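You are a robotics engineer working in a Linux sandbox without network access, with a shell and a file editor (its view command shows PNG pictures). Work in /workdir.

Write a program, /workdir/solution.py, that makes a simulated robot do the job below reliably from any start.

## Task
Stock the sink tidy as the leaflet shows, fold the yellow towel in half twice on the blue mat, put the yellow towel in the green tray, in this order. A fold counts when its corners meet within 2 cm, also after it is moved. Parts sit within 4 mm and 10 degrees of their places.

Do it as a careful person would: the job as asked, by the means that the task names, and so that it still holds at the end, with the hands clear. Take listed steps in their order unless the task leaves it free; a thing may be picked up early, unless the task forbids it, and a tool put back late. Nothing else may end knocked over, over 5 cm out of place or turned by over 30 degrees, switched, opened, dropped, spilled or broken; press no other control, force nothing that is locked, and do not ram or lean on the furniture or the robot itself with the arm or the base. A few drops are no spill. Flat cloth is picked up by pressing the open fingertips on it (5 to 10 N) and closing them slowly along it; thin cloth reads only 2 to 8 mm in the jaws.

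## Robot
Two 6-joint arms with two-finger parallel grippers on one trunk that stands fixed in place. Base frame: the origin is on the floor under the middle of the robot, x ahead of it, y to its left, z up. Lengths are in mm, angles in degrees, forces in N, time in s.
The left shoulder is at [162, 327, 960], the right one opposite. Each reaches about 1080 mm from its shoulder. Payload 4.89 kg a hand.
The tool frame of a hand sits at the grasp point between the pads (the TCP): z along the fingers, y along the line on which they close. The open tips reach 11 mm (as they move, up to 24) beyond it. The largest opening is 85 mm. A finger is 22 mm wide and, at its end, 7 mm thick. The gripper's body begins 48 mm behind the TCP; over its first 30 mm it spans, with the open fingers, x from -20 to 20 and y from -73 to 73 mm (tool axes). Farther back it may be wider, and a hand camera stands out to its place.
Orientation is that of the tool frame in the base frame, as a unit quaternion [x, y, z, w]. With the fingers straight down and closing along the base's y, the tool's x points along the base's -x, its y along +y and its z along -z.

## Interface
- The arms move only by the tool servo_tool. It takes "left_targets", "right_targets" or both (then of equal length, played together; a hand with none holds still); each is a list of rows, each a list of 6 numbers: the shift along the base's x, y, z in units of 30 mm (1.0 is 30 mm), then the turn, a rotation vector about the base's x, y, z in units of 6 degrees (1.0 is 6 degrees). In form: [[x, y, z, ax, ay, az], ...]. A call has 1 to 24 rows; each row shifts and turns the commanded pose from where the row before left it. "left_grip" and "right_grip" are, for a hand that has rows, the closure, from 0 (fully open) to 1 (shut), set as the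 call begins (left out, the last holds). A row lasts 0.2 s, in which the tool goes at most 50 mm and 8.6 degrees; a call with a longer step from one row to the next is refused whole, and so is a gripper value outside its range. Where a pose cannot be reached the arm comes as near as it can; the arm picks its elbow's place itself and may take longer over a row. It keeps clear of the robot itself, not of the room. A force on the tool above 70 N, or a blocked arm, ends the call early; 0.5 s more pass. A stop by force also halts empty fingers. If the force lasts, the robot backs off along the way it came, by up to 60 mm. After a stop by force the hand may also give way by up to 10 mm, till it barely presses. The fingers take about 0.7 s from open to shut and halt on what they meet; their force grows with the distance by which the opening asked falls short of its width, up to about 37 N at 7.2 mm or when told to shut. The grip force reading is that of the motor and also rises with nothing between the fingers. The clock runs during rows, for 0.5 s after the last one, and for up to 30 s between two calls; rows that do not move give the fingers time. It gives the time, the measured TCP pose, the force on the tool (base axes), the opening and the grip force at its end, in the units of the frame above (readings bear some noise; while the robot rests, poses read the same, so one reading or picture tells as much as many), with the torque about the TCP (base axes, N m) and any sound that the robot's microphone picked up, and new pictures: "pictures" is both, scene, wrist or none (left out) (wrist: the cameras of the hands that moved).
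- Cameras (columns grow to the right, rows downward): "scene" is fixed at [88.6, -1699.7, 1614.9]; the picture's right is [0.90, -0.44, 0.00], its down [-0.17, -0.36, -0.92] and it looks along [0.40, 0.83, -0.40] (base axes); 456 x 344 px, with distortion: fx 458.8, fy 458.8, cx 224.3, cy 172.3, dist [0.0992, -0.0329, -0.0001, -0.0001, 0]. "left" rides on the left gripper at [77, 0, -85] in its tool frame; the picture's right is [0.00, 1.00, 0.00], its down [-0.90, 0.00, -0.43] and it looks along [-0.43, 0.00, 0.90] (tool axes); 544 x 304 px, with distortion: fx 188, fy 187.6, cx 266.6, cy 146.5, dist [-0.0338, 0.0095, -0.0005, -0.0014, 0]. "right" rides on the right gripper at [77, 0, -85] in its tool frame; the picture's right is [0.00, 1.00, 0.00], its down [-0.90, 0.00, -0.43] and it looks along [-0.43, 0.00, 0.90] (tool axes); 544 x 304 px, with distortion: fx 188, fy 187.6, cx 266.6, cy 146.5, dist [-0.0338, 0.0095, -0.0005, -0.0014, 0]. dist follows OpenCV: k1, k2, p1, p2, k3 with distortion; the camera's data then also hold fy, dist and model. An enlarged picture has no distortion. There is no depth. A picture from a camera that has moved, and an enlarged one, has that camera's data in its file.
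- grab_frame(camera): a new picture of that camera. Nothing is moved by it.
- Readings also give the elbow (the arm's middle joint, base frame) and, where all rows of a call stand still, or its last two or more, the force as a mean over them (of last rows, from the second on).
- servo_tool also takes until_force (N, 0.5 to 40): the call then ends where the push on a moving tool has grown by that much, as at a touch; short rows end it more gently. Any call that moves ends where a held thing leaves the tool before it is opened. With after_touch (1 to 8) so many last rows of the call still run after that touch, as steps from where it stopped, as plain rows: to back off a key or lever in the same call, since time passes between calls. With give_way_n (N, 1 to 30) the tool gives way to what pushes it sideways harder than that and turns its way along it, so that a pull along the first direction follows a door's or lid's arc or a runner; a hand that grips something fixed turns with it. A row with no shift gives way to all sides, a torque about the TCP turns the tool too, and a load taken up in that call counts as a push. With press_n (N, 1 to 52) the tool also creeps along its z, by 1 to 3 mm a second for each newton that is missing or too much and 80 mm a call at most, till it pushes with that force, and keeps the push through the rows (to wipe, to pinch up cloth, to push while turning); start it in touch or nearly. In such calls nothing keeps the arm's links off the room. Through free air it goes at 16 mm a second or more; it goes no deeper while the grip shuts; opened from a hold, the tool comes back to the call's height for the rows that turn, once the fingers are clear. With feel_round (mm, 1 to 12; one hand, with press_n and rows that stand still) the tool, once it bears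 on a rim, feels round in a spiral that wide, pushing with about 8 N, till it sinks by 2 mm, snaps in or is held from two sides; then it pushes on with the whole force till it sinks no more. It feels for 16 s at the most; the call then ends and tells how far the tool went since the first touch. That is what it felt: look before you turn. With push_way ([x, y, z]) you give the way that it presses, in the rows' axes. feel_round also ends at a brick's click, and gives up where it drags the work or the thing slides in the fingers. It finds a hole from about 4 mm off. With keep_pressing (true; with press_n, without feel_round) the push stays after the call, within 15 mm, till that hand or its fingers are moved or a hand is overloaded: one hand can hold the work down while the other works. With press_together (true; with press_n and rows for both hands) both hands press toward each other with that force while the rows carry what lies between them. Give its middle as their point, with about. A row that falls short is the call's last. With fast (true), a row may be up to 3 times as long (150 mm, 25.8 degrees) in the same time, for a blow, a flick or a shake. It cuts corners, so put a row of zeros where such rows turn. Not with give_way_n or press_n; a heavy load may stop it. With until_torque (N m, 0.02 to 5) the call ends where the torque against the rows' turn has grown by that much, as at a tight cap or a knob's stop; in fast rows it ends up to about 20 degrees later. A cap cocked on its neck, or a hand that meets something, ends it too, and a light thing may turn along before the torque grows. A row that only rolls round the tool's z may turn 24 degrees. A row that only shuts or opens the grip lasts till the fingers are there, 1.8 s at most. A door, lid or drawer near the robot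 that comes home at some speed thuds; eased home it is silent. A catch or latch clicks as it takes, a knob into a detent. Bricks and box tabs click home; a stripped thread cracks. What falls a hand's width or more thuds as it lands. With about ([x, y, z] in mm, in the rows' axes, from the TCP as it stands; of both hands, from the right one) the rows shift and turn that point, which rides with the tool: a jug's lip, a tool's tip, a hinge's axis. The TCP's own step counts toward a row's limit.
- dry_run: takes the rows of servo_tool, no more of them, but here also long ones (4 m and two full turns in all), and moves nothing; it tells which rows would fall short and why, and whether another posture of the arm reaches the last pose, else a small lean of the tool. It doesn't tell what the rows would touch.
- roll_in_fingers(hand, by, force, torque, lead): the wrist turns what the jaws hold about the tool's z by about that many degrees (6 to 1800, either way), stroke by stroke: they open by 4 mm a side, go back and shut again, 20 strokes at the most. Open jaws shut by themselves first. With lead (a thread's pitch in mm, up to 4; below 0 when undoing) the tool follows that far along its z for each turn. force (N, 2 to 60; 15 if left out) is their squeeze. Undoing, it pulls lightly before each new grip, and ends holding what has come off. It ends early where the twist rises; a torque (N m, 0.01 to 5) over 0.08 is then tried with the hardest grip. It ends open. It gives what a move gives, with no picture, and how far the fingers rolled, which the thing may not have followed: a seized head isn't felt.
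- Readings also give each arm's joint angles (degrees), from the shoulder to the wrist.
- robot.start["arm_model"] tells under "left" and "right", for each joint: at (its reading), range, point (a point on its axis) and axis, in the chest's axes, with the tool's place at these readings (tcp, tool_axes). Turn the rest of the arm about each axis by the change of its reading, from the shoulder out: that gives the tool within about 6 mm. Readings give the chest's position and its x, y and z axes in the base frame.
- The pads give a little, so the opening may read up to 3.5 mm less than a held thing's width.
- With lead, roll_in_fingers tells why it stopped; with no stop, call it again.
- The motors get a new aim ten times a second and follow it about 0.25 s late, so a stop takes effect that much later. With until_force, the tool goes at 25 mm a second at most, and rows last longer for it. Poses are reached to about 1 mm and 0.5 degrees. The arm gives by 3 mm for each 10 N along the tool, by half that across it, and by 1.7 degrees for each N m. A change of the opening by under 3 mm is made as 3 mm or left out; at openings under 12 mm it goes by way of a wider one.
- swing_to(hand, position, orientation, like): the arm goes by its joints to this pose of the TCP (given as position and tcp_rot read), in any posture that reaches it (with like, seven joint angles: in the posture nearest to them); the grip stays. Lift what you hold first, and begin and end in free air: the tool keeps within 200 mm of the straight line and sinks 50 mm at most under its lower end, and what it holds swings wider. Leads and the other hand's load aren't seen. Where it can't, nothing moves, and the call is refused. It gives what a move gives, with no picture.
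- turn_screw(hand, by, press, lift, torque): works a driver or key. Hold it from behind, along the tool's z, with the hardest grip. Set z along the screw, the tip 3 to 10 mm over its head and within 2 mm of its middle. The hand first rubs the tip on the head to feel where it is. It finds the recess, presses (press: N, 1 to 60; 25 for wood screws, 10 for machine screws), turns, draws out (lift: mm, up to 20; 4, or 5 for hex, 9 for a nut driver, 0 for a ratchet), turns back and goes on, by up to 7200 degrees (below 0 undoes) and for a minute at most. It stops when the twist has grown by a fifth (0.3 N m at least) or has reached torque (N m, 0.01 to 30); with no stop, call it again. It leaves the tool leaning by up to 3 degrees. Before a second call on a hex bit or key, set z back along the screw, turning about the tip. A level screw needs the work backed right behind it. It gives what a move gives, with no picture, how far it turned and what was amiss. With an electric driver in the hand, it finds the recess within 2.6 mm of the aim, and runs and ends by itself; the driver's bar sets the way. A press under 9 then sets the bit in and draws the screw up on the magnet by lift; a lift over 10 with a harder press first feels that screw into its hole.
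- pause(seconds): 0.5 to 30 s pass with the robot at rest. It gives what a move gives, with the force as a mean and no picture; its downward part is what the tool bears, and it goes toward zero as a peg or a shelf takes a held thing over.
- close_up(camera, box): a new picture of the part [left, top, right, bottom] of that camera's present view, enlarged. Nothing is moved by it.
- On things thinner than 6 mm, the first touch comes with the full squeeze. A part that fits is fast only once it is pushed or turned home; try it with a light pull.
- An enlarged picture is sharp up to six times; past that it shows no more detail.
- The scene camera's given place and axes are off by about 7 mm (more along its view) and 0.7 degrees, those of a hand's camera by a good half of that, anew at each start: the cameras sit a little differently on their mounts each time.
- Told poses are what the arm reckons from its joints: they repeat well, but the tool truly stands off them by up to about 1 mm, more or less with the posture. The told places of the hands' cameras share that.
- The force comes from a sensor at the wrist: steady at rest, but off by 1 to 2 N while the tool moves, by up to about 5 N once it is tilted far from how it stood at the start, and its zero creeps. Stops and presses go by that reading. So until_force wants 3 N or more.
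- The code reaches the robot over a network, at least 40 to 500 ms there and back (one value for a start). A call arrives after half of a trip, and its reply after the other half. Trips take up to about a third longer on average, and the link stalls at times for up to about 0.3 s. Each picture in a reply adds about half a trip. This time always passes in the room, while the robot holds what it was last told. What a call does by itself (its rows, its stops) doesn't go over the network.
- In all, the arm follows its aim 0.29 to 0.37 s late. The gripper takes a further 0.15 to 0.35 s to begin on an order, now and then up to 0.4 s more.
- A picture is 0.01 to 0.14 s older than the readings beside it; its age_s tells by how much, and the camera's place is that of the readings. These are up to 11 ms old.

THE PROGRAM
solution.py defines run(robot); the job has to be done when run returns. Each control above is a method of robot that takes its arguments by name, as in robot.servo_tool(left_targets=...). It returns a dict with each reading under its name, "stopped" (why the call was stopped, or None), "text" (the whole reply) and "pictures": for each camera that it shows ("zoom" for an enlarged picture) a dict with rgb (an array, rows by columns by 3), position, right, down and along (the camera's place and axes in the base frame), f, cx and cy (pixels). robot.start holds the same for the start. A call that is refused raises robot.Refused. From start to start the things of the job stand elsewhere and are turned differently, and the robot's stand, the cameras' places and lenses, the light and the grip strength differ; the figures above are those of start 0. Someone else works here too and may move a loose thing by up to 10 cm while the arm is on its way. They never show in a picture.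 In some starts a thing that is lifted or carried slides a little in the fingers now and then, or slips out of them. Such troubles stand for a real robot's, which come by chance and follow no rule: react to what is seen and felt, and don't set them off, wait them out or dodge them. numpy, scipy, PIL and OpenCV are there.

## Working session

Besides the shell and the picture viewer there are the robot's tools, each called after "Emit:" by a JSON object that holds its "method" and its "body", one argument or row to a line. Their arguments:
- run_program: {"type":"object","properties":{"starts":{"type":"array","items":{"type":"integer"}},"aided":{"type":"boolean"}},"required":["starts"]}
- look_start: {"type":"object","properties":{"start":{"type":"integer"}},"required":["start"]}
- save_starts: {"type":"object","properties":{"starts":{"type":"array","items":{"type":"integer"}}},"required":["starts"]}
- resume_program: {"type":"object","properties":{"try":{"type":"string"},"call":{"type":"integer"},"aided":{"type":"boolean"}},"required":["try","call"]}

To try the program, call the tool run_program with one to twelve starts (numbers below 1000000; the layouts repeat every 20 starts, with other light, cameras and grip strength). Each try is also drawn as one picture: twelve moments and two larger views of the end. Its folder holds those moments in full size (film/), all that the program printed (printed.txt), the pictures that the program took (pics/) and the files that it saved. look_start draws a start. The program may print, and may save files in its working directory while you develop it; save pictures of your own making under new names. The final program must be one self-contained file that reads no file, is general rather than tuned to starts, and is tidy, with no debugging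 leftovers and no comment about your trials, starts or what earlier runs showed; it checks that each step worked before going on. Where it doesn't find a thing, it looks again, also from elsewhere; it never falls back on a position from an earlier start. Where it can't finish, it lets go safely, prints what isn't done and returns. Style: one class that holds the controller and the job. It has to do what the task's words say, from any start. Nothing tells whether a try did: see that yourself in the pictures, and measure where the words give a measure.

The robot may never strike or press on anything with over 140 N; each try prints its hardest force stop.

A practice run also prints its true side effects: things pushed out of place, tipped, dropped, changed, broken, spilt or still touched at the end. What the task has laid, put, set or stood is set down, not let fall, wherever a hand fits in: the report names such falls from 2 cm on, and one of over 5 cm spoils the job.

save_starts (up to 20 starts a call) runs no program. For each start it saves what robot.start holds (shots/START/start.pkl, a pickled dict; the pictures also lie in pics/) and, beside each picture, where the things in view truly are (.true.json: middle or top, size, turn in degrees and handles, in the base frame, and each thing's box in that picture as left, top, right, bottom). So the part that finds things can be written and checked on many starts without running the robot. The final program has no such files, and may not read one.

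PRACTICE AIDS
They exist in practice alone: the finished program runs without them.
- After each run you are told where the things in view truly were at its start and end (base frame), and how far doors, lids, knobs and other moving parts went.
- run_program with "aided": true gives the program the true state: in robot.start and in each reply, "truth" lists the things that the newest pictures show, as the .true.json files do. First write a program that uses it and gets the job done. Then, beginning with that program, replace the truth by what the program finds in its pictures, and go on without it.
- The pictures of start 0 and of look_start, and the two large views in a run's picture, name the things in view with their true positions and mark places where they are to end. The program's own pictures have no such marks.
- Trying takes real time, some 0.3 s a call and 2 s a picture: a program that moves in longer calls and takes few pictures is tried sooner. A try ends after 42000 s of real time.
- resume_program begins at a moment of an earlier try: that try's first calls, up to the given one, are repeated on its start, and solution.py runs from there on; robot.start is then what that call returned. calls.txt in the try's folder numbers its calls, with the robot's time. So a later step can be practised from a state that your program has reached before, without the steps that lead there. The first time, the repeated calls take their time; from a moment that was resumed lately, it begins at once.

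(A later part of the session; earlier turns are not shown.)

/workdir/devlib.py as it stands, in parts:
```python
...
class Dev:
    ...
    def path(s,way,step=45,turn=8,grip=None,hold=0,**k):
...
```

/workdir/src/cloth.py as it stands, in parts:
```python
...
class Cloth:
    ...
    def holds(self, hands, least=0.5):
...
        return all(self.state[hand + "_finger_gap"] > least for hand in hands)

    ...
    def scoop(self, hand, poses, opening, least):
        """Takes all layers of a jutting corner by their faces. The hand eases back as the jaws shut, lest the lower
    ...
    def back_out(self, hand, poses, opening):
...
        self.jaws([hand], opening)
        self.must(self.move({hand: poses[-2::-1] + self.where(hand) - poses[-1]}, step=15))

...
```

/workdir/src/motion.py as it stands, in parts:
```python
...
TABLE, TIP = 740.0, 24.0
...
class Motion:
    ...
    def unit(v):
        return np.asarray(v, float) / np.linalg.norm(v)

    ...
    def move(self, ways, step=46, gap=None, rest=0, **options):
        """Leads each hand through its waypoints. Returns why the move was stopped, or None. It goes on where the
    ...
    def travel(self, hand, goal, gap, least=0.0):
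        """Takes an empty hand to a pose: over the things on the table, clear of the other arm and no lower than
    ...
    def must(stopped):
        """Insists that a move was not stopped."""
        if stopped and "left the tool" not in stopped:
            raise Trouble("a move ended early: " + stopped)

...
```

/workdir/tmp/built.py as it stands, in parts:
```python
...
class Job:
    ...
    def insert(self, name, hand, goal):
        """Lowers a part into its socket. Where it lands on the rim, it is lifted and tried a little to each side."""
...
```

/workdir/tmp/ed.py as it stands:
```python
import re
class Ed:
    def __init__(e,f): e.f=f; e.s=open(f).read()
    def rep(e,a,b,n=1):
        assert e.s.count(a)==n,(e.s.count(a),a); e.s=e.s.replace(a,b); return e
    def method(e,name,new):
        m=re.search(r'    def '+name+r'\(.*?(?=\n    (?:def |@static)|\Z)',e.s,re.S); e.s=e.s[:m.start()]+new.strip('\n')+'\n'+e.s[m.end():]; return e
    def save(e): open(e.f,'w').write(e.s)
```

```bash
cd /workdir; sed -n 1,420p src/cloth.py
```

```text
import itertools
from sight import *

# The towel: its size, its length when doubled, how far its white lines run from the hem, and its thickness.
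WIDTH, LENGTH, HALF, MARGIN, LAYER = 290.0, 392.0, 202.0, 30.0, 1.06
# Depths count from the mat's front edge: that of the table's edge, and that at which the towel is hung up.
BRINK, DEPTH = -18.5, 275.0
# How far the towel's corner is laid over the table's edge, and at which slant; how far it is slid over it for
# each attempt at a scoop; and the lean of the fingers in a scoop.
JUT, SLANT, JUTS, SCOOP = 22.0, 10.0, (19, 24, 29), 52.0
# The angle between the folded towel's diagonal and its long side.
DIAGONAL = 36.5
# The kinds of pinch: the layers that they take, and the opening at which they begin.
HEM, CREASE = (1, 42), (2, 50)
# How far the hands draw the towel to lay its lower end flat, and its length from them to that end.
DRAW, FREE = 372.0, 375.0


class Cloth:
    @staticmethod
    def grid(middle, half, z):
        """Level points about a spot, a millimetre apart."""
        x, y = np.meshgrid(*(np.arange(-half, half + 1.0) + value for value in middle))
        return np.dstack([x, y, 0 * x + z])

    def top_view(self, picture, middle, half, z=TABLE + 2):
        """The mat about a spot as seen from above, a pixel a millimetre: how surely each point shows the towel,
        shows the bare table, and shows one of the towel's white lines."""
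        grid = self.grid(middle, half, z)
        pixels = self.project(picture, grid)
        rgb = self.sample(picture["rgb"].astype(np.float32), pixels)
        red, green, blue = cv2.split(rgb * self.gains[picture["hand"]] + 6)
        clear = self.sample(picture["clear"], pixels) > 0.99
        warmth, depth = (red - blue) / (red + blue), (grid[..., :2] - self.origin) @ self.back
        redness, on_mat = (red - green) / np.maximum(green - blue, 8), depth > 3
        yellow = (red > 0.9 * green) & np.where(on_mat, (green > 1.42 * blue) & (redness < 0.72),
                                                (green > 1.8 * blue) & (redness < 0.55))
        glare = (rgb[..., :2].min(-1) > 205) & (rgb[..., 2] < rgb[..., 0] + 4)
        glare &= (depth < 415) & (on_mat | (redness < 0.3))
        behind = grid[..., :2] - grid[0, 0, :2] + (7 - depth[..., None]) * self.back
        glare &= on_mat | (depth < BRINK - 3) | (self.sample((yellow | glare).astype(np.float32), behind) > 0.5)
        smooth = cv2.morphologyEx((yellow | glare).astype(np.uint8), cv2.MORPH_OPEN, np.ones((3, 3)))
        labels = cv2.connectedComponents(smooth)[1]
        solid = (labels > 0) & (np.bincount(labels.ravel(), yellow.ravel()) > 30)[labels]
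        near = cv2.morphologyEx(solid.astype(np.uint8), cv2.MORPH_CLOSE,
                                cv2.getStructuringElement(cv2.MORPH_ELLIPSE, (21, 21))) > 0
        towel = clear & (solid | near & ((warmth > 0.02) | (rgb.min(-1) > 235)))
        full = cv2.dilate(warmth * solid, np.ones((13, 13)))
        stripe = np.clip(2.5 * (1 - warmth / np.maximum(full, 0.1)) - 0.5, 0, 1) * towel
        return np.dstack([towel, clear & ~towel, stripe]).astype(np.float32)

    def find_corners(self, picture, middle, half):
        """The towel's corners that lie flat and free on the table, best first, as (score, [x, y, first, second]):
        the towel lies anticlockwise from the first edge's bearing to the second's. A true corner is sharp and
        shows a plain square within two white lines."""
        layers = self.top_view(picture, middle, half)
        towel, bare, stripe = cv2.split(cv2.GaussianBlur(layers, (0, 0), 1.0))
        share = cv2.filter2D(layers[..., 0], -1, cv2.getStructuringElement(cv2.MORPH_ELLIPSE, (37, 37)) / 1030)
        run = np.arange(3.0, 32, 2)
        square = np.stack(np.meshgrid(run[1:9], run[1:9]), -1).reshape(-1, 2)

        def mean(layer, points, places):
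            places = np.atleast_2d(places)
            edges = self.heading(places[:, 2:]).transpose(1, 2, 0)
            return self.sample(layer, places[:, None, :2] + np.asarray(points) @ edges).mean(1)

        def beside(off):
            return np.c_[run, off + 0 * run], np.c_[off + 0 * run, run]

        found = []
        grid = np.stack(np.meshgrid(*[np.linspace(-1, 1, 5)] * 4), -1).reshape(-1, 4) * [1, 1, 2.5, 2.5]
        for contour in cv2.findContours(layers[..., 0].astype(np.uint8), cv2.RETR_EXTERNAL, cv2.CHAIN_APPROX_NONE)[0]:
            rim = contour[:, 0]
            shares = share[rim[:, 1], rim[:, 0]]
            lowest = np.min([np.roll(shares, k) for k in range(-8, 9)], 0)
            for k in np.flatnonzero((shares == lowest) & (shares < 0.4) & (len(rim) > 150)):
                inward = self.bearing(rim[(k + 20) % len(rim)] + rim[k - 20] - 2.0 * rim[k])
                place = np.r_[rim[k], inward - 43, inward + 43]
                for span in (5, 2.5, 1.2, 0.6):
                    tries = place + span * grid
                    fits = mean(towel, np.vstack(beside(1.5)), tries) + mean(bare, np.vstack(beside(-1.5)), tries) - 1
                    fits -= np.maximum(np.abs(tries[:, 3] - tries[:, 2] - 86) - 6, 0) / 80
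                    place = tries[np.argmax(fits)]
                lines = np.max([[mean(stripe, line, place)[0] for line in beside(off)] for off in range(24, 37)], 0)
                faults = 3 * mean(stripe, square, place) + 1.5 - mean(bare, np.vstack(beside(-8)), place)
                faults -= mean(towel, [(2, 2), (1.5, 4), (4, 1.5)], place) / 2
                found.append((fits.max() + lines.mean() / 2 + lines.min() / 2 - faults[0],
                              place + [*(middle - half), 0, 0]))
        found.sort(key=lambda corner: -corner[0])
        return [(score, place) for k, (score, place) in enumerate(found)
                if all(np.linalg.norm((place - better)[:2]) > 10 for _, better in found[:k])]

    def look_down(self, hand, middle, reach):
        return self.look(hand, self.ring(TABLE, reach) + [*middle, 0])

    def find_outlines(self, hand, middle, reach, whole=False, in_tray=False):
        """The outlines of the towel's pieces about a spot, as a hand's camera shows them, the largest first. A whole
        outline also runs along what hides the towel."""
        towel, bare, stripe = cv2.split(self.top_view(self.look_down(hand, middle, reach), middle, reach))
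        if in_tray:
            towel *= self.distance(self.grid(middle, reach, 0)) < -4
        self.stripes = stripe, middle - reach
        contours = cv2.findContours(towel.astype(np.uint8), cv2.RETR_EXTERNAL, cv2.CHAIN_APPROX_NONE)[0]
        contours = sorted(contours, key=cv2.contourArea, reverse=True)
        rims = [contour[:, 0] for contour in contours] or [np.zeros((0, 2), int)]
        bare = cv2.dilate(bare, np.ones((3, 3))) > 0
        return [rim[whole | bare[rim[:, 1], rim[:, 0]]] + middle - reach for rim in rims]

    def margin(self, start, end, inward):
        """By how much the nearest white line of the newest view lies farther inside an edge than it does inside a
        hem."""
        (stripe, corner), offsets = self.stripes, np.arange(-27.0, 28)
        points = np.linspace(start, end, 30) + (MARGIN + offsets[:, None, None]) * inward - corner
        scores = self.sample(stripe, points).mean(1) - np.abs(offsets) / 300
        return offsets[np.argmax(np.convolve(scores, np.ones(7), "same"))]

    def tips_of(self, rim, chord):
        """The tips of an outline, sharpest first, as (point, bearing into the cloth, angle)."""
        first, second = (np.degrees(np.arctan2(*(np.roll(rim, step, 0) - rim).T[::-1])) for step in (chord, -chord))
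        angle = (second - first) % 360
        sharp = (angle > 24) & (angle < 122) & (angle == np.min([np.roll(angle, k) for k in range(-10, 11)], 0))
        tips = []
        for k in np.flatnonzero(sharp & (len(rim) > 4 * chord)):
            close, inward = np.roll(rim, 8 - k, 0)[:17], first[k] + angle[k] / 2
            tips.append((close[np.argmin(close @ self.heading(inward))], inward, angle[k]))
        return sorted(tips, key=lambda tip: tip[2])

    def find_tip(self, hand, near, way, reach=40, chord=22):
        """The tip of the towel, within reach of a spot, that points along `way` and sticks out farthest, or None."""
        rims = self.find_outlines(hand, near, reach + 35, True)
        tips = [tip for rim in rims if len(rim) for tip in self.tips_of(rim, chord)
                if np.linalg.norm(tip[0] - near) < reach and self.unit(way) @ self.heading(tip[1]) < -0.5]
        return max(tips, key=lambda tip: tip[0] @ way, default=None)

    def look_over(self, hand, middle, height):
        """Brings a hand's camera over a spot, with the other hand out of the way."""
        self.park(OTHER[hand])
        self.view(hand, middle, height, self.near_turn(self.bearing(self.aside), 0, 180))
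        if self.mounts[hand][1] < 0.52:
            self.calibrate(hand)

    def find_brink(self, hand):
        """Sights the front edges of the mat and the table from close by."""
        def put(points, tries):
            return self.placed(points, np.c_[self.spot(0) + tries[:, :1] * self.back,
                                             self.bearing(self.back) + tries[:, 1]])

        outline = self.lines(*[[(depth, -170, TABLE), (depth, 170, TABLE)] for depth in (0, BRINK)], pitch=4)
        self.park(OTHER[hand])
        self.view(hand, self.spot(65), 90, self.near_turn(self.bearing(self.back), 10, 180))
        self.calibrate(hand)
        (shift, turn), _ = self.snap(self.look(hand), outline, put, np.zeros(2), (18, 2))
        front, self.back = self.spot(shift), self.heading(self.bearing(self.back) + turn)
        self.aside = self.left_of(self.back)
        self.origin = front - self.lane * self.aside

    def depth(self, point):
        """How far a point lies behind the mat's front edge."""
        return (point[..., :2] - self.origin) @ self.back

    def find_tray(self, hand):
        """Sights the green tray from above."""
        middle = self.blocks["green tray"][0]
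        for shift, height in ((0, 280), (-60, 360)):
            self.look_over(hand, middle + shift * self.back, height)
            picture = self.look(hand)
            filled = self.tint(picture, ["green", "moss"])
            green = [self.sample(filled, self.project(picture, self.grid(middle, 300, TABLE + z))) for z in (10, 28)]
            box = self.patch(np.min(green, 0) > 0.5, self.grid(middle, 300, 0), 20000)
            if box:
                self.blocks["green tray"] = (*box, TABLE + 28)
                return
        raise Trouble("the green tray was not found")

    def spot(self, depth, across=0.0):
        """A point of the mat: so far behind its front edge, and so far to the left of the free lane's middle."""
        return self.origin + depth * self.back + (self.lane + across) * self.aside

    def find_lane(self, corners, depth=0.0, slant=0.0):
        """Chooses the strip of the mat to work on: near both arms, and so that an outline with these corners (back,
        left, up), turned and set so far back, is clear of the trays and what stands on them."""
        self.lane, lanes = 0.0, np.arange(-330, 331, 3.0)
        rim = self.lines([*corners, corners[0]], pitch=15)[0]
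        rim = self.placed(np.vstack([rim, rim * [1, 0.4, 1]]), [*self.spot(depth), self.bearing(self.back) + slant])
        rim[..., 2] = np.where(rim[..., 2] > 0, TABLE + rim[..., 2], 0)
        rims = rim + lanes[:, None, None] * np.r_[self.aside, 0]
        away = np.linalg.norm(rims.mean(1)[:, :2] - (600, -80), axis=1)
        self.lane = lanes[np.argmin(away / 5 - np.minimum(self.distance(rims).min(1), 30))]

    def over(self, depth, across, height, yaw):
        """The wish, as fit takes it, for a pose over a spot of the mat."""
        return self.pose(self.spot(depth, across), TABLE + height, yaw), None

    @staticmethod
    def tilt(layers, gap):
        """The roll at which one finger stands on so many layers of cloth, and the other on the mat."""
        return np.degrees(np.arcsin(layers * LAYER / (gap + 7)))

    def pinch_poses(self, grips, kind, flip):
        """The poses at which pinches begin, pitched as far as it takes to keep all their stages in reach."""
        (layers, opening), wishes, rolls = kind, {}, {}
        first = self.tilt(layers, opening)
        for hand, (point, inward, yaw) in grips.items():
            rolls[hand] = first if inward @ (point - [60, 420 * SIDE[hand]]) > 0 else self.tilt(layers, 16) + 2
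            middle = point + inward * opening / 2
            wishes[hand] = self.pose(middle, TABLE + 1, yaw, inward * rolls[hand]), self.heading(yaw)
        poses = self.fit(wishes, opening, flip)
        for hand, q in poses.items():
            pitch = q[4:] @ wishes[hand][1]
            q += np.r_[wishes[hand][1] * np.clip(pitch / 1.5, -8, 8), 11 * abs(np.sin(np.radians(pitch))), 0,
                       (first - rolls[hand]) * grips[hand][1]]
        return poses

    def load(self, hand):
        return np.r_[self.state[hand + "_ft_force"], self.state[hand + "_wrist_torque"]]

    def pinch(self, grips, kind):
        """Pinches up cloth for {hand: (where the outer finger sets down, the way to the inner one, yaw)}. The inner
        finger pins the layers while the outer one slides on the mat and arches them; the torque tells whether
        both bear. Returns whether each hand holds cloth."""
        def imbalance(hand):
            (x, y), load = grips[hand][1], self.load(hand) - free[hand]
            lever = (1000 * load[3:5] @ [y, -x] - TIP * load[:2] @ [x, y]) / max(load[2], 3)
            return np.clip(lever / (self.state[hand + "_finger_gap"] / 2 + 3.5), -1, 1) - 0.2

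        def stroke(gap, shift, rolls):
            count, order = max(1, int(shift / 2.5)), {}
            for hand, (_, (x, y), _) in grips.items():
                row = np.r_[np.array([x, y, 0]) * (shift - TIP * np.radians(rolls(hand))) / 30,
                            np.array([y, -x, 0]) * rolls(hand) / 6]
                order.update({hand + "_targets": [(row / count).tolist()] * count + STILL * 2,
                              hand + "_grip": 1 - gap / 85})
            self.must(self.servo(press_n=10, **order)["stopped"])

        (layers, opening), poses = kind, self.pinch_poses(grips, kind, False)
        gaps = np.linspace(opening, 16, round((opening - 4) / 12))
        for hand in sorted(poses, key=lambda hand: np.linalg.norm((self.where(hand) - poses[hand])[:2])):
            self.travel(hand, poses[hand] + [0, 0, 50, 0, 0, 0], gaps[0], TABLE + 80)
        self.must(self.move({hand: [q + [0, 0, 18, 0, 0, 0]] for hand, q in poses.items()}, step=18, rest=2))
        free = {hand: self.load(hand) for hand in grips}
        self.must(self.move({hand: [q + [0, 0, 6, 0, 0, 0], q] for hand, q in poses.items()}, step=18))
        stroke(gaps[0], 0, lambda hand: self.tilt(layers, gaps[0]) - self.where(hand)[4:] @ grips[hand][1])
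        for _ in range(5):
            if all(abs(imbalance(hand)) < 0.35 and self.load(hand)[2] - free[hand][2] > 6 for hand in grips):
                break
            stroke(gaps[0], 0, lambda hand: imbalance(hand) * (0.3 + abs(imbalance(hand)) / 2))
        for before, gap in zip(gaps, gaps[1:]):
            stroke(gap, (before - gap) / 2 + 5 * (gap == gaps[-1]),
                   lambda hand: self.tilt(layers, gap) - self.tilt(layers, before) + imbalance(hand) / 2)
        stroke(0, 0, lambda hand: 2)
        self.move({hand: [self.where(hand) + [0, 0, 4, 0, 0, 0]] for hand in grips}, gap=0, rest=2)
        return self.holds(grips, 2.25 * layers - 0.5)

    def holds(self, hands, least=0.5):
        """Whether there is cloth between the shut jaws of all these hands."""
        return all(self.state[hand + "_finger_gap"] > least for hand in hands)

    def let_go(self, hands, opening=32, way=(0, 0)):
        """Lets the cloth go, and lifts the hands, a little along `way`."""
        self.jaws(hands, opening, rows=2)
        now = {hand: self.where(hand) for hand in hands}
        above = self.fit({hand: (q + [*np.multiply(way, 15), 90, 0, 0, 0], None) for hand, q in now.items()}, opening)
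        self.move({hand: [q + [*np.multiply(way, 5), 28, 0, 0, 0], above[hand]] for hand, q in now.items()}, step=22)

    def hover(self, grips, kind, flip=False):
        """Brings the hands above their grips, to look from close by. Returns their yaws."""
        opening = kind[1]
        poses = self.fit({hand: (q + [0, 0, 80, 0, 0, 0], None)
                          for hand, q in self.pinch_poses(grips, kind, flip).items()}, opening)
        for hand in sorted(poses, key=lambda hand: np.linalg.norm((self.where(hand) - poses[hand])[:2])):
            self.travel(hand, poses[hand], opening)
        return {hand: q[3] for hand, q in poses.items()}

    def glide(self, poses, way, path, **options):
        """Moves the hands together through places (ahead along `way`, up) counted from these poses."""
        self.must(self.follow([{hand: (q + [*way * ahead, up, 0, 0, 0], None) for hand, q in poses.items()}
                               for ahead, up in path], **options))
        if not self.holds(poses):
            raise Trouble("the towel slipped out of the fingers")

    def corner_grip(self, hand, corner, final):
        """The grip on a flat corner after which the edge in the jaws' line points to the mat's front once the
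        hand's yaw is `final`."""
        second, arm = (corner[2] + corner[3]) / 2 + 45, corner[:2] - [60, 420 * SIDE[hand]]
        stretched = np.clip(np.linalg.norm(arm) / 50 - 18, 0, 1)
        skew = np.clip(self.near_turn(self.bearing(arm) + 90 - second, 0, 180), -15, 15) * stretched
        inward = self.heading(second + skew)
        yaw = self.near_turn(final + second + skew - self.bearing(-self.back), self.azimuth(hand, corner))
        point = corner[:2] + (14 + skew / 3) * self.heading(corner[2]) - (5 + abs(skew) / 5) * inward
        return {hand: (point, inward, yaw)}

    def take_first(self, hand, corner, final):
        """Pinches a flat corner of the lying towel."""
        def grip(corner):
            return self.corner_grip(hand, corner, final)

        def best(middle, half, picture):
            return next((place for score, place in self.find_corners(picture, middle, half)
                         if score > 0.7 and abs(grip(place)[hand][2] - self.azimuth(hand, place)) < 170), None)

        for _ in range(5):
            self.hover(grip(corner), HEM)
            seen = best(corner[:2], 70, self.look_down(hand, corner[:2], 75))
            if seen is None:
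                self.follow([{hand: (self.where(hand) + [0, 0, 130, 0, 0, 0], None)}], rest=1)
                corner = best(corner[:2], 190, self.look_down(hand, corner[:2], 190))
                if corner is None:
                    break
            elif self.pinch(grip(seen), HEM):
                return
            else:
                self.let_go([hand], 40)
        raise Trouble("no corner of the towel could be taken")

    def straddle(self, hand, tip, other):
        """Sets the open jaws round a narrow tip of the towel, leaning clear of the other hand's pose. Returns the
        yaw that turns the tip's root towards the other hand in the hang, or None."""
        yaw = self.near_turn(tip[1], self.azimuth(hand, tip[0]), 180)
        self.travel(hand, self.options(hand, self.pose(tip[0], TABLE + 80, yaw))[0][0], 38)
        tip = self.find_tip(hand, tip[0], -self.heading(tip[1]), 30, 30)
        if tip is None:
            return None
        yaw, way = self.near_turn(tip[1], yaw, 180), self.heading(tip[1])
        pitches = np.arange(-40, 41, 4.0)
        point = tip[0] + 8 * way
        poses = np.array([self.pose(point, TABLE + 1.5 + 11 * abs(np.sin(np.radians(pitch))), yaw, pitch * way)
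                          for pitch in pitches])
        apart = self.apart(*((poses, other[None]) if hand == "left" else (other[None], poses)), 38)
        lack = np.maximum(0, [[22], [10], [10]] - np.array([apart, *self.room(hand, poses, 38)]))
        goal = poses[np.argmin(np.abs(pitches) + 4 * lack.sum(0))]
        self.must(self.move({hand: [goal + [0, 0, 60, 0, 0, 0]]}, gap=38))
        self.must(self.move({hand: [goal + [0, 0, 15, 0, 0, 0], goal]}, step=16))
        return yaw + self.near_turn(self.bearing(self.back) - tip[1], 0) - 45

    def stretch(self, hand, shift):
        """Parts the hands till the edge between them is taut. Returns how far apart they are."""
        self.move({hand: [self.where(hand) + [*shift, 0, 0, 0, 0]]}, step=4.4, until_force=3.5)
        return np.linalg.norm((self.where("left") - self.where("right"))[:2]) * self.holds(HANDS)

    def lay_forward(self, poses, sag=0):
        """Lowers the hanging towel from these poses and trails it towards the robot, so that its other end lies
        flat. Piles up the rest. The near hand starts lower by `sag`."""
        sagging = {hand: q - [0, 0, sag * (hand == self.near), 0, 0, 0] for hand, q in poses.items()}
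        depth = np.mean([self.depth(q) for q in poses.values()])
        self.glide(sagging, -self.back, [(0, 417)], step=30, rest=1)
        self.glide(sagging, -self.back, [(0, 400), (24, 381), (90, 346), (245, 240)], step=30)
        self.glide(poses, -self.back, [(depth - 55, 150), (depth - 72, 24)], step=36)
        self.let_go(poses, way=-self.back)

    def spread_out(self):
        """Hangs the towel from two corners and lays it down towards the robot."""
        near, far = self.near, OTHER[self.near]
        final = self.near_turn(self.bearing(self.aside), 85 - 20 * SIDE[far], 180)
        for middle, height in ((self.spot(200), 300), (self.spot(140), 380)):
            self.look_over(near, middle, height)
            corners = self.find_corners(self.look_down(near, middle, 280), middle, 290)
            if corners:
                break
        else:
            raise Trouble("no corner of the towel was seen")
        best, sag = corners[0][1], 45
        tips = [tip for tip in self.tips_of(self.find_outlines(near, middle, 280, True)[0], 30)
                if np.linalg.norm(tip[0] - best[:2]) > 100 and tip[2] > 40 and self.distance(np.r_[tip[0], 0]) > 40]
        other = self.options(far, self.pose(best, TABLE, self.corner_grip(far, best, final)[far][2]))[0][0]
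        second = self.straddle(near, tips[0], other) if tips else None
        if second is None:
            raise Trouble("no second tip of the towel was seen")
        self.take_first(far, best, final)
        self.jaws([near], 0)
        if not self.holds(HANDS):
            self.let_go(HANDS)
            raise Trouble("the towel's tip was not gripped")

        def abreast(depth, span, height):
            return {far: self.over(depth, -span / 2, height, final), near: self.over(depth, span / 2, height, second)}

        lifted = {hand: self.where(hand) + [0, 0, 70, 0, 0, 0] for hand in HANDS}
        turning = {hand: (q + abreast(220, 210, 270)[hand][0]) / 2 for hand, q in lifted.items()}
        apart = turning[far][:2] - turning[near][:2]
        for hand, sign in ((far, 1), (near, -1)):
            turning[hand][:2] += sign * (200 * self.unit(apart) - apart) / 2
        self.follow([*({hand: (q, None) for hand, q in poses.items()} for poses in (lifted, turning)),
                     abreast(220, 210, 270), abreast(DEPTH, 225, 420)], step=36, rest=1)
        span = self.stretch(near, 78 * self.aside)
        if not 246 < span < 300:
            raise Trouble("the hands do not hold a short edge of the towel")
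        level = np.sqrt((span - 6) ** 2 - sag ** 2)
        self.lay_forward({hand: q for hand, (q, _) in abreast(DEPTH, level, 0).items()}, sag)

    @staticmethod
    def square_corner(rim, way, side):
        """Where those edges of an outline meet that face `way` and `side`, and how far it strays from a square
        corner there."""
        if not len(rim):
            return np.zeros(2), np.inf
        axes = np.array([way, side])
        rim = rim @ axes.T
        tip = rim[np.argmax(rim.sum(1))]
        runs = [rim[(np.abs(tip[1 - k] - rim[:, 1 - k] - 33) < 19) & (rim[:, k] > tip[k] - 28), k] for k in (0, 1)]
        if min(map(len, runs)) < 12:
            return np.linalg.solve(axes, tip), np.inf
        corner = np.array([np.median(run) for run in runs])
        flaw = max(np.linalg.norm(corner - tip), *(np.ptp(np.percentile(run, [10, 90])) for run in runs))
        return np.linalg.solve(axes, corner), flaw

    def find_end(self, hand, near, way, side, reach):
        """The towel's corner within reach of a spot, as square_corner gives it, or None."""
        corner, flaw = self.square_corner(self.find_outlines(hand, near, reach + 60)[0], way, side)
        return (corner, flaw) if flaw < np.inf and np.linalg.norm(corner - near) < reach + 5 else None

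    def sight_ends(self, ends, way, reach=40):
        """Has each hand's camera find its end {hand: point} of an edge that faces `way`, as find_end does."""
        middle, _, out = self.facing(ends, way)
        return {hand: self.find_end(hand, point, out, self.unit(point - middle), reach) for hand, point in ends.items()}

    def facing(self, ends, way):
        """The middle of an edge, its length, and the way that it faces."""
        across = self.left_of(self.unit(ends["left"] - ends["right"]))
        return sum(ends.values()) / 2, np.linalg.norm(ends["left"] - ends["right"]), across * np.sign(across @ way)
```

```bash
cd /workdir; sed -n '421,$p' src/cloth.py
```

```text
    def find_quad(self, hand, middle, slant=0.0, in_tray=False):
        """Sights the lying towel from above. Returns its outline, its corners, keyed by (1 for the back or -1,
        1 for the left or -1), and their flaws."""
        for height, reach in ((260, 240), (380, 400)):
            self.look_over(hand, middle, height)
            rim = self.find_outlines(hand, middle, reach, in_tray=in_tray)[0]
            if len(rim) >= 200:
                break
        else:
            raise Trouble("the towel was not found")
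        angle = cv2.minAreaRect(rim.astype(np.float32))[2]
        back = self.heading(self.near_turn(angle, self.bearing(self.back) + slant, 90))
        seen = {(i, j): self.square_corner(rim, i * back, j * self.left_of(back)) for i in (1, -1) for j in (1, -1)}
        return rim, *({key: corner[k] for key, corner in seen.items()} for k in (0, 1))

    def check_fold(self, corners, width):
        """Makes sure, by the folded towel's outline and by the white lines of its top layer, that the layers end
        together."""
        corner, left, back = corners[-1, -1], corners[1, 1] - corners[1, -1], corners[1, -1] - corners[-1, -1]
        margins = (self.margin(corner, corner + 0.6 * left, self.unit(back)),
                   self.margin(corner, corner + back, self.unit(left)))
        if max(*np.abs(margins), abs(np.linalg.norm(left) - width) - 5, abs(np.linalg.norm(back) - HALF - 7) - 8) > 21:
            raise Trouble("the corners of the folded towel do not meet")

    def by_hand(self, left, right):
        """The ends of an edge, the left one first, given to the hands."""
        return dict(zip(HANDS, (left, right) if self.aside @ [-1, 1] > 0 else (right, left)))

    def edge(self, depth, slant=0.0):
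        """The ends of a short edge across the lane."""
        half = WIDTH / 2 * self.heading(self.bearing(self.aside) + slant)
        return self.by_hand(self.spot(depth) + half, self.spot(depth) - half)

    def take_edge(self, ends, way, width=0):
        """Pinches the towel near the ends of its edge that faces `way`. Returns a function that gives the hands' poses
        on the mat at another, opposite edge, so wide, and the way that this one faces."""
        def grips(yaws):
            middle, _, out = self.facing(ends, way)
            spots = {hand: point + 5 * out + np.outer(np.arange(18, 50, 4), self.unit(middle - point))
                     for hand, point in ends.items()}
            free = {hand: self.distance(np.c_[row - 24 * out, np.full(8, TABLE + 20)]) for hand, row in spots.items()}
            return {hand: (row[np.argmax(np.minimum(free[hand], 24))], -out,
                           self.near_turn(self.bearing(out) + 90, yaws[hand], 180)) for hand, row in spots.items()}

        def place(target):
            goal, _, faces = self.facing(target, -out)
            turn = self.near_turn(self.bearing(-faces) - self.bearing(out), 0)
            poses = {}
            for hand, q in now.items():
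                side, pitch = (q[:2] - middle) @ self.left_of(out), q[4:] @ self.heading(q[3])
                point = goal + self.left_of(-faces) * (side + np.sign(side) * slack / 2)
                poses[hand] = self.pose(point, TABLE, q[3] + turn, self.heading(q[3] + turn) * pitch)
            return poses, faces

        for _ in range(3):
            yaws = self.hover(grips(dict.fromkeys(HANDS, 0)), HEM, flip=True)
            ends = {hand: end[0] if end else ends[hand] for hand, end in self.sight_ends(ends, way).items()}
            if self.pinch(grips(yaws), HEM):
                (middle, length, out), now = self.facing(ends, way), {hand: self.where(hand) for hand in HANDS}
                slack = np.clip(width - length, 1, 10)
                self.glide({hand: np.r_[q[:2], TABLE, q[3:]] for hand, q in now.items()}, -out, [(5, 50)], step=24)
                return place
            self.let_go(HANDS, way=way)
        raise Trouble("the towel's edge was not gripped at both ends")

    def land(self, poses, way, inset, lofty=None):
        """Brings the held edge down on the one that faces `way`, lets go and strokes its curl out, over any rim. A hand
        on a lofty pile passes over it without touching, or it would drag the towel along."""
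        def clear(hand, ahead, up):
            q = poses[hand] + [*way * ahead, up + 20 * (hand == lofty), 0, 0, 0]
            balls, radii, _ = self.arm(hand, q + np.outer(np.arange(0, 40, 2), [0, 0, 1, 0, 0, 0]), 28)
            return q + [0, 0, 2 * np.argmax((self.distance(balls[:, [0, 4]]) - radii[0]).min(1) > 2), 0, 0, 0], None

        self.glide(poses, way, [(-inset - 8, 27), (-inset, 13)], step=16, rest=1)
        self.jaws(poses, 28)
        stroke = (2 - inset, 13), (-20, 13), (-4, 13), (6, 50), (6, 90)
        self.must(self.follow([{hand: clear(hand, *place) for hand in poses} for place in stroke], step=15, gap=28))

    def draw_up(self, poses, way, length):
        """Hangs the held towel down before the table, and draws it up over the edge till its lower end lies flat
        at these poses."""
        brink = np.mean([self.depth(q) for q in poses.values()]) - BRINK
        clear = max(self.depth(q) for q in poses.values()) + 70
        self.glide(poses, way, [(clear - 150, 260), (clear - 50, 375), (clear, 380)], step=36, rest=3)
        self.glide(poses, way, [(clear, 290), (clear - 60, 275), (brink - 135, 235), (brink - 220, 160),
                                (brink - 268, 70), (-length, 45)], step=30)

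    def shove(self, hand, start, end):
        """Slides the folded towel to the front. One open finger glides on the mat from one point to another, against
        the closed edge; the other hovers over the cloth and keeps it from arching."""
        opening = 70
        wish = self.pose(start - self.back * opening / 2, TABLE - 2, self.bearing(self.aside),
                         -self.back * self.tilt(8, opening))
        first = self.fit({hand: (wish, self.aside)}, opening, True)[hand]
        first[2] += 11 * abs(np.sin(np.radians(first[4:] @ self.aside)))
        last = first + [*(end - start), 0, 0, 0, 0]
        self.travel(hand, first + [0, 0, 50, 0, 0, 0], opening, TABLE + 70)
        self.must(self.move({hand: [first + [0, 0, 12, 0, 0, 0], first]}, step=16))
        self.must(self.move({hand: [first, first, last]}, step=8, rest=1, press_n=4, push_way=[0, 0, -1]))
        self.must(self.move({hand: [last + [*(4 * self.back), up, 0, 0, 0] for up in (8, 70)]}, step=24))

    def jut_out(self, hand, middle, side, width, jut):
        """Slides the folded towel by its back edge till its front corner on that side juts out so far over the table's
        edge. Returns its corners; those at the front that droop or are unclear are reckoned from the back ones."""
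        slant, goal = SLANT, BRINK - jut + HALF - 9
        for attempt in range(8):
            rim, corners, flaws = self.find_quad(hand, middle, slant)
            if not attempt and jut == JUTS[0]:
                self.check_fold(corners, width)
            middle, edge = sum(corners.values()) / 4, corners[1, -side] - corners[1, side]
            slant = self.near_turn(self.bearing(edge) - self.bearing(self.aside), 0, 180)
            for j in (1, -1):
                if flaws[-1, j] > 12 or self.depth(corners[-1, j]) < BRINK:
                    corners[-1, j] = corners[1, j] - HALF * self.heading(self.bearing(self.back) + slant)
            lack = self.depth(corners[-1, side]) - BRINK + jut
            if lack < 5:
                return corners
            room = self.distance(np.c_[np.linspace(corners[-1, side], corners[1, side], 9), np.zeros(9)]).min()
            turn = np.clip((8 - side * slant) / 20, 0, 1)
            point = corners[1, side] + edge / 2 + turn * ((27 + 14 * (attempt % 4)) * self.unit(edge) - edge / 2)
            way = side * self.aside * np.clip((room - 10) / lack, -0.3, 0.4 * turn) - self.back
            start = rim[np.argmin(np.linalg.norm(rim - point, axis=1))] - 12 * way
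            goal -= min(lack, 12) * (attempt > 0)
            self.shove(hand, start, start + way * max(self.depth(start) - goal, 20))
            middle -= lack / 2 * self.back
        raise Trouble("the towel could not be slid to the table's edge")

    def scoop_poses(self, spot, bearing, yaw, opening):
        """The way of the open fingers, pointing along a bearing, under a corner that juts out over the table's edge:
        the lower one rises close by that edge, and stops where the jaws would shut on `spot`."""
        (cos, sin), inward = self.heading(SCOOP), self.heading(bearing)
        half, short = opening / 2, 13 * (opening / 85) ** 2
        lead = self.depth(spot - inward * (half * cos + short * sin)) - BRINK + 4.5 + 11 * abs(inward @ self.aside)
        catch, swept = spot - lead * self.back, spot - max(lead, 0) * self.back
        away, low = catch - 36 * inward - 8 * self.back, 15 - 0.79 * opening
        return np.array([self.pose(point, TABLE + up + half * sin - short * cos, yaw, SCOOP * inward)
                         for point, up in ((away, 50), (away, low), (catch, low), (swept, 7), (spot, 7))])

    def scoop_cost(self, hand, poses, opening):
        """Like strain, for poses that lie partly below the table's top, in front of it."""
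        balls, radii, slack = self.arm(hand, poses, opening)
        return 4 * max(0, 6 - (self.distance(balls) - radii).min()) + 4 * max(0, 12 - slack.min())

    def scoop(self, hand, poses, opening, least):
        """Takes all layers of a jutting corner by their faces. The hand eases back as the jaws shut, lest the lower
        finger push the corner over. Backs out, and returns False, where the jaws hold too little or a buckled layer."""
        self.travel(hand, poses[0], opening, TABLE + 70)
        self.must(self.move({hand: poses[1:3]}, step=15))
        self.must(self.move({hand: poses[3:]}, step=9, rest=1))
        ease = np.r_[self.unit(poses[-1, 4:]) * opening / 8, 0, 0, 0, 0]
        for k in range(3):
            self.must(self.move({hand: [poses[-1] - k * ease]}, step=5, gap=opening * (2 - k) / 3, rest=2))
        held = least < self.state[hand + "_finger_gap"] < 7.5
        if not held:
            self.back_out(hand, poses, opening)
        return held

    def back_out(self, hand, poses, opening):
        """Opens the jaws and leaves by the way of the scoop."""
        self.jaws([hand], opening)
        self.must(self.move({hand: poses[-2::-1] + self.where(hand) - poses[-1]}, step=15))

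    def flatten(self, anew):
        """Lays the towel out again, from one end and then from the other, till its back edge lies flat and free; with
        `anew` it does so at least once. Returns that edge's ends."""
        for attempt in range(4):
            rim, corners, flaws = self.find_quad("right", self.spot(170))
            ends = self.by_hand(corners[1, 1], corners[1, -1])
            _, width, out = self.facing(ends, self.back)
            if cv2.contourArea(rim.astype(np.float32)) < 0.36 * WIDTH * LENGTH:
                self.spread_out()
                continue
            rolled = max(abs(self.margin(end, (3 * end + other) / 4, -out))
                         for end, other in itertools.permutations(ends.values()))
            if attempt >= anew and max(abs(width - WIDTH), flaws[1, 1], flaws[1, -1]) < 14 and rolled < 10:
                return ends
            self.find_lane([(depth, across, 0) for depth, across in ((0, -150), (0, 162), (240, 162), (240, -150))])
            poses, way = self.take_edge(ends, self.back)(self.edge(28))
            self.draw_up(poses, way, DRAW - 25)
            self.glide(poses, way, [(-270, 70), (-190, 24)], step=36)
            self.let_go(HANDS, way=-way)
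            corners = self.find_quad("right", self.spot(170))[1]
            place = self.take_edge(self.by_hand(corners[-1, 1], corners[-1, -1]), way, WIDTH)
            self.lay_forward(place(self.edge(DEPTH))[0])
        raise Trouble("the towel does not lie flat")

    def sight_tail(self, tail, way):
        """The ends of the towel's lower edge that is to lie at `tail`, from what of it is not over the brink, and
        the flaw of its inner corner."""
        outer, inner = sorted(HANDS, key=lambda hand: self.depth(tail[hand]))
        along = self.unit(tail[outer] - tail[inner])
        rim = self.find_outlines(inner, tail[inner] + 45 * along, 115)[0]
        corner, flaw = self.square_corner(rim, way, -along)
        rim = np.vstack([rim, self.find_outlines(outer, tail[outer] - 80 * along, 105)[0]])
        ahead, run = np.array([way, along]) @ (rim[self.depth(rim) > BRINK - 18] - corner).T
        hem = (run > 100) & (run < WIDTH - 30) & (np.abs(ahead) < 5 + run / 8)
        slope = np.median(ahead[hem] / run[hem]) if hem.sum() > 20 else 0
        return {inner: corner, outer: corner + WIDTH * (along + slope * way) + 4 * way}, flaw

    def fold_once(self, ends):
        """Hangs the towel from the ends of its back edge, draws it up till its lower end lies at the front, aslant
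        and with the left corner jutting out, and turns the held edge over onto that."""
        place = self.take_edge(ends, self.back, WIDTH)
        depth, half = BRINK - JUT + WIDTH / 2 * self.heading(SLANT)[1], WIDTH / 2
        self.find_lane([(0, 3 - half, 0), (0, half + 20, 0), (200, half + 20, 0), (DRAW, half - 20, 45),
                        (DRAW, -half, 45), (200, 3 - half, 0)], depth, SLANT)
        tail, more = self.edge(depth, SLANT), -np.inf
        outer, inner = sorted(HANDS, key=lambda hand: self.depth(tail[hand]))
        poses, way = place(tail)
        arch, extra = [(-305, 115), (-232, 165), (-150, 105), (-108, 77)], 0
        for attempt in range(6):
            if more <= 0:
                self.draw_up(poses, way, DRAW + extra)
            else:
                self.glide(poses, way, [*arch[-2::-1], (-DRAW - extra, 45)], step=26)
            self.glide(poses, way, arch, step=26, rest=1)
            seen, flaw = self.sight_tail(tail, way)
            ahead = {hand: (seen[hand] - tail[hand]) @ way for hand in HANDS}
            more = 0.6 * ahead[outer] + 0.4 * ahead[inner] if flaw < 16 or attempt > 2 else 0
            if 0 < abs(more) < 7:
                poses, way = place(seen)
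                for hand, q in poses.items():
                    q[:2] -= way * np.clip(FREE - DRAW - extra - ahead[hand], -6, 35)
                self.glide(poses, way, [(-75, 55)], step=20)
                return self.land(poses, way, HEM[1] - 8)
            extra = np.clip(extra + more, -60, 25)
        raise Trouble("the towel's lower half did not lie flat")

    def fold_twice(self):
        """Turns one half of the doubled towel over onto the other: one hand scoops up the open corner, and the
        other pinches the closed one."""
        kind = CREASE
        front, rear = self.near, OTHER[self.near]
        for jut in JUTS:
            corners = self.jut_out(rear, self.spot(60, 20), 1, WIDTH + 8, jut)
            held, far = ({front: corners[-1, j], rear: corners[1, j]} for j in (1, -1))
            way = self.facing(held, -self.aside)[2]
            along = self.unit(held[rear] - held[front])
            yaws = {hand: self.near_turn(self.bearing(way) + 90, self.azimuth(hand, held[hand]), 180) for hand in HANDS}
            self.park(rear)
            spot = held[front] + 42 * way + 14 * along
            plans = {skew: self.scoop_poses(spot, self.bearing(way) + skew, yaws[front] + skew, 56)
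                     for skew in (0, 10, 20, 30)}
            skew = min(plans, key=lambda skew: skew / 2 + self.scoop_cost(front, plans[skew], 56))
            if self.scoop(front, plans[skew], 56, 2.0):
                break
        else:
            raise Trouble("the towel's open corner was not gripped")
        spots, yaws[front] = {front: spot}, yaws[front] + skew
        inside = np.clip(15 - self.distance(np.r_[held[rear] - 20 * along, TABLE]), -4, 4)
        for _ in range(3):
            yaw = self.hover({rear: (held[rear] + inside * way - 20 * along, way, yaws[rear])}, kind, flip=True)[rear]
            held[rear] = (self.find_end(rear, held[rear], -way, along, 30) or [held[rear]])[0]
            if self.pinch({rear: (held[rear] + inside * way - 20 * along, way, yaw)}, kind):
                break
            self.let_go([rear], way=-way)
        else:
            self.back_out(front, plans[skew], 56)
            raise Trouble("the towel's closed corner was not gripped")
        spots[rear], yaws[rear] = held[rear] + (kind[1] - 4 + inside) * way - 20 * along, yaw
        offsets = {front: np.array([23, 11]), rear: np.array([kind[1] - 8 + inside, -20])}

        def over(ends, share, height):
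            """The hands' poses at a share of their way to the mirror images of their spots at these ends."""
            edge = self.unit(ends[rear] - ends[front])
            out = self.facing(ends, way)[2]
            turn = self.near_turn(self.bearing(out) - self.bearing(way), 0)
            return {hand: self.pose(spots[hand] + share * (ends[hand] + offsets[hand] @ [-out, edge] - spots[hand]),
                                    TABLE + height, yaws[hand] + share * (turn - 2 * skew * (hand == front)))
                    for hand in HANDS}

        self.must(self.follow([{hand: (q, None) for hand, q in over(far, share, height).items()}
                               for share, height in ((0.06, 40), (0.27, 74), (0.57, 83), (0.8, 57))], step=22, rest=1))
        inset = kind[1] - 8
        self.land({hand: q + [*way * inset, 0, 0, 0, 0] for hand, q in over(far, 1, 0).items()}, way, inset, front)

    def plan_carry(self, hand, corner, diagonal):
        """The best scoop for the folded towel's open corner, the hand's pose as the towel hangs, its last pose in the
        tray and the way it goes there. Where the fingers come in askew to the diagonal, the hand is then pitched so
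        that this hangs plumb. It stays tipped as in the scoop, for setting it upright would shift the layers."""
        middle, angle = self.blocks["green tray"][:2]
        plans = []
        for skew, off, lean in itertools.product((0, 10, 20, 30), (0, -8, 8), np.arange(SCOOP, 10, -8)):
            inward, final = diagonal - skew, self.near_turn(angle, self.bearing(self.back), 180) + DIAGONAL + off
            turn, way = self.near_turn(final - inward, 0), -self.heading(final)
            yaw = self.near_turn(inward - 90, self.azimuth(hand, corner) - turn / 2, 180)
            poses = self.scoop_poses(corner + 54 * self.heading(diagonal), inward, yaw, 72)
            hang, last = (self.tipped(self.pose(point, FOOT, yaw + by, skew * self.heading(inward + by - 90)),
                                      lean * self.heading(inward + by))
                          for point, by in ((poses[-1], 0), (middle + 84 * way, turn)))
            free, slack = self.room(hand, [last + [*(ahead * way), up, 0, 0, 0]
                                           for ahead, up in ((-228, 245), (0, 70), (45, 70))], 22)
            cost = 2 * max(0, 12 - slack.min()) + 2 * max(0, 12 - free.min()) + self.scoop_cost(hand, poses, 72)
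            plans.append((cost - skew / 2 + abs(off) - lean, poses, hang, last, way))
        return min(plans, key=lambda plan: plan[0])[1:]

    def put_in_tray(self):
        """Scoops up the four corners together and trails the hanging towel into the green tray."""
        hand = "right"
        for jut in JUTS:
            corners = self.jut_out(hand, self.spot(90, -50), -1, WIDTH / 2 + 6, jut)
            self.find_tray(hand)
            diagonal = self.bearing(corners[1, 1] - corners[-1, -1])
            poses, hang, last, way = self.plan_carry(hand, corners[-1, -1], diagonal)
            if self.scoop(hand, poses, 72, 3.4):
                break
        else:
            raise Trouble("the towel's four corners were not gripped")
        self.glide({hand: hang}, self.unit(poses[-1, 4:]), [(14, 75), (45, 150), (90, 240)], step=26)
        self.blocks["green tray"] = (*self.blocks["green tray"][:3], FOOT)
        self.glide({hand: last}, way, [(-228, 250)], step=30, rest=1)
        self.glide({hand: last}, way,
                   [(-228, 230), (-225, 214), (-188, 194), (-104, 125), (-37, 48), (-12, 38), (0, 37)], step=24)
        self.jaws([hand], 22)
        self.must(self.follow([{hand: (last + [*way * ahead, up, 0, 0, 0], None)}
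                               for ahead, up in ((42, 52), (48, 95))], step=12, gap=22))
        slant = self.bearing(-way) - DIAGONAL - self.bearing(self.back)
        corners = self.find_quad(hand, self.blocks["green tray"][0], slant, in_tray=True)[1]
        self.check_fold(corners, WIDTH / 2 + 6)

    def lay_off(self):
        """Lays the towel back on the mat, if a hand holds it. Returns whether one did."""
        now = {hand: self.where(hand) for hand in HANDS if self.laden(hand)}
        for hand in HANDS:
            if hand not in now and self.state[hand + "_finger_gap"] < 20:
                self.let_go([hand])
        if now:
            shift = self.back * (DEPTH - np.mean([self.depth(q) for q in now.values()]))
            try:
                self.lay_forward({hand: self.pose(q[:2] + shift, TABLE, q[3]) for hand, q in now.items()})
            except (Trouble, self.robot.Refused):
                self.follow([{hand: self.over(120, (self.where(hand)[:2] - self.spot(0)) @ self.aside, 30, q[3])
                              for hand, q in now.items()}])
                self.let_go(now)
        return bool(now)

    def fold_towel(self):
        """Spreads the towel out and folds it twice; up to the first fold, it begins anew after a mishap."""
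        half = WIDTH / 2
        self.find_lane([(0, -half, 0), (0, half + 12, 0), (DEPTH, half - 12, 0), (DEPTH, -half - 22, 0)])
        self.find_brink(self.near)
        anew = False
        for attempt in range(4):
            try:
                if not attempt:
                    self.spread_out()
                self.fold_once(self.flatten(anew))
                break
            except (Trouble, self.robot.Refused) as trouble:
                print(f"Trying again: {trouble}.")
                anew = not self.lay_off()
        else:
            raise Trouble("the towel is not folded")
        self.fold_twice()
```

```bash
cd /workdir; cp -r src tmp/src_N11; python3 - <<'E'
import sys; sys.path.insert(0,'tmp')
from ed import Ed
e=Ed('src/cloth.py')
e.method('scoop','''    def scoop(self, hand, poses, opening, least):
        """Takes all layers of a jutting corner by their faces. The hand eases back as the jaws shut, lest the lower
        finger push the corner over; a layer that buckles in them is let go and drawn straight. Backs out, and returns
        False, where the jaws do not hold the layers flat."""
        self.travel(hand, poses[0], opening, TABLE + 70)
        self.must(self.move({hand: poses[1:3]}, step=15))
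        self.must(self.move({hand: poses[3:]}, step=9, rest=1))
        ease = np.r_[self.unit(poses[-1, 4:]) * opening / 8, 0, 0, 0, 0]
        for steps, gap in ((1, 2 * opening / 3), (2, opening / 3), (2, 0)):
            self.must(self.move({hand: [poses[-1] - steps * ease]}, step=5, gap=gap, rest=2))
        if self.holds([hand], BUCKLED):
            for gap in (19, 0):
                self.must(self.move({hand: [poses[-1] - 2 * ease + [0, 0, 14, 0, 0, 0]]}, step=5, gap=gap, rest=2))
        held = self.holds([hand], least) and not self.holds([hand], BUCKLED)
        if not held:
            self.back_out(hand, poses, opening)
        return held
''')
e.rep("# The angle between the folded towel's diagonal","# The opening from which shut jaws hold a buckled layer.\nBUCKLED = 7.5\n# The angle between the folded towel's diagonal",1)
e.rep("np.array([23, 11])","np.array([24, 8.5])",1)
e.save()
E
grep -n "def scoop" -A22 src/cloth.py | sed -n 20,50p; cat tmp/var.json; echo; sed -n 1,60p src/sight.py; grep -n "def " src/sight.py
```

```text
569-        False, where the jaws do not hold the layers flat."""
570-        self.travel(hand, poses[0], opening, TABLE + 70)
571-        self.must(self.move({hand: poses[1:3]}, step=15))
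572-        self.must(self.move({hand: poses[3:]}, step=9, rest=1))
573-        ease = np.r_[self.unit(poses[-1, 4:]) * opening / 8, 0, 0, 0, 0]
574-        for steps, gap in ((1, 2 * opening / 3), (2, opening / 3), (2, 0)):
575-            self.must(self.move({hand: [poses[-1] - steps * ease]}, step=5, gap=gap, rest=2))
576-        if self.holds([hand], BUCKLED):
577-            for gap in (19, 0):
578-                self.must(self.move({hand: [poses[-1] - 2 * ease + [0, 0, 14, 0, 0, 0]]}, step=5, gap=gap, rest=2))
579-        held = self.holds([hand], least) and not self.holds([hand], BUCKLED)
580-        if not held:
581-            self.back_out(hand, poses, opening)
582-        return held
583-
584-    def back_out(self, hand, poses, opening):
585-        """Opens the jaws and leaves by the way of the scoop."""
586-        self.jaws([hand], opening)
587-        self.must(self.move({hand: poses[-2::-1] + self.where(hand) - poses[-1]}, step=15))
588-
{"run":"076_start482","k":-5,"steps":[[8,-6,37],[14,-12,19],[16,-14,0],[16,0,19],[16,0,0]]}

import itertools
import cv2
from motion import *

# Colours as the hand cameras show them; several for one name cover shade and glare.
COLOURS = {
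    "mat": [(105, 122, 130), (110, 140, 165), (62, 72, 72), (200, 220, 232)],
    "brown": [(108, 63, 43), (48, 27, 19), (165, 100, 72), (130, 92, 80)],
    "white": [(165, 146, 122), (95, 85, 72), (190, 184, 175), (205, 187, 160)],
    "wood": [(180, 128, 74), (120, 82, 46), (240, 190, 125)],
    "yellow": [(185, 145, 28), (110, 82, 10), (250, 222, 75)],
    "green": [(58, 115, 52), (28, 52, 18), (100, 150, 95)],
    "moss": [(56, 79, 59), (32, 46, 35), (100, 125, 100)],
    "blue": [(50, 75, 115), (28, 36, 55)],
    "pink": [(240, 150, 128), (165, 92, 78), (254, 195, 172), (225, 180, 168), (250, 208, 186)],
    "glare": [(254, 246, 224), (254, 228, 205), (245, 242, 235)],
    "black": [(34, 30, 28), (58, 56, 56)],
}
# The parts in the leaflet's order: colours, the ratio of width to length if it is a block, the profile
# (height, radius or half length), the height of the fingertips and the width in the grip, its socket's
# place along the tidy and rim height, and by how much rounded edges make the socket seem too near.
PARTS = {
    "bottle": (("green",), None, [(2, 22), (38, 22), (68, 22), (86, 22), (104, 11), (120, 11), (120, 3), (128, 3)],
               62, 44, 109.6, 37, 0.8),
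    "brush": (("wood",), None, [(0, 24.5), (22, 24.5), (23.5, 26), (30, 25), (33, 11), (43, 13), (49, 16.5), (61, 16)],
              19, 49, 46.3, 21, 0.4),
    "stopper": (("black",), None, [(1, 15.5), (10, 18), (10, 7), (32, 7)], 18, 14, -12.1, 21, 0.6),
    "block": (("moss",), 2 / 3, [(0, 24), (34, 24), (42, 24)], 14.5, 48, -64.0, 22, 1.5),
    "soap": (("pink", "glare"), 1 / 2, [(2, 23.5), (38, 23.5)], 19, 48, -115.0, 22, 0.6),
}
FINGER = (77, 70, 63)
# The heights of a tray's floor and of a socket's floor.
FOOT = TABLE + 4
SEAT = FOOT + 7


class Sight:
    @staticmethod
    def project(picture, points):
        """The pixels at which a picture shows points."""
        axes = np.c_[picture["right"], picture["down"], picture["along"]]
        seen = (np.asarray(points, float) - picture["position"]) @ axes
        depth = np.maximum(seen[..., 2], 1.0)
        x, y = seen[..., 0] / depth, seen[..., 1] / depth
        if picture.get("dist") is not None:
            k1, k2, p1, p2, k3 = picture["dist"]
            r2 = np.minimum(x * x + y * y, 4.0)
            gain = 1 + r2 * (k1 + r2 * (k2 + r2 * k3))
            x, y = x * gain + 2 * p1 * x * y + p2 * (r2 + 2 * x * x), y * gain + p1 * (r2 + 2 * y * y) + 2 * p2 * x * y
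        return np.stack([picture["f"] * x + picture["cx"], picture.get("fy", picture["f"]) * y + picture["cy"]], -1)

    @staticmethod
    def sample(image, pixels, border=cv2.BORDER_CONSTANT):
        """An image's values at an array (rows, columns, 2) of pixels."""
        return cv2.remap(image, np.clip(pixels, -9999, 9999).astype(np.float32), None, cv2.INTER_LINEAR,
                         borderMode=border)

    @staticmethod
    def lines(*strokes, pitch=2.0):
        """Points along strokes (lists of corners), and the stroke's direction at each."""
39:    def project(picture, points):
53:    def sample(image, pixels, border=cv2.BORDER_CONSTANT):
59:    def lines(*strokes, pitch=2.0):
72:    def placed(points, places):
79:    def contrast(self, picture, outline, put, tries, blur):
93:    def snap(self, picture, outline, put, start, spans):
104:    def calibrate(self, hand):
116:        def put(points, tries):
124:    def look(self, hand, points=None, raw=False):
150:    def hide(self, picture, corners):
155:    def shares(rgb):
157:        def features(colour):
168:    def tint(self, picture, names):
174:    def balance(self, picture):
176:        def match(colour, pixels, most):
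190:    def ring(z, radius, ratio=None, middle=0.0):
198:    def search(self, picture, colours, inside, outside, near, reach, turns, least=1.0):
214:    def part_outline(self, name, eye, sunk):
232:    def extent(name):
238:    def fit_part(self, picture, name, starts, stance, shift, turn, sunk=-np.inf):
251:    def find_upright(self, picture, name, near, reach, foot=FOOT):
267:    def find_lying(self, picture, name, near, reach):
282:    def tidy_outline(self):
292:    def find_tidy(self, picture, near):
310:    def view(self, hand, spot, height, yaw, gap=85.0):
324:    def survey(self):
376:    def within_mat(self, mask, grid):
389:    def patch(mask, grid, least, join=False):
```

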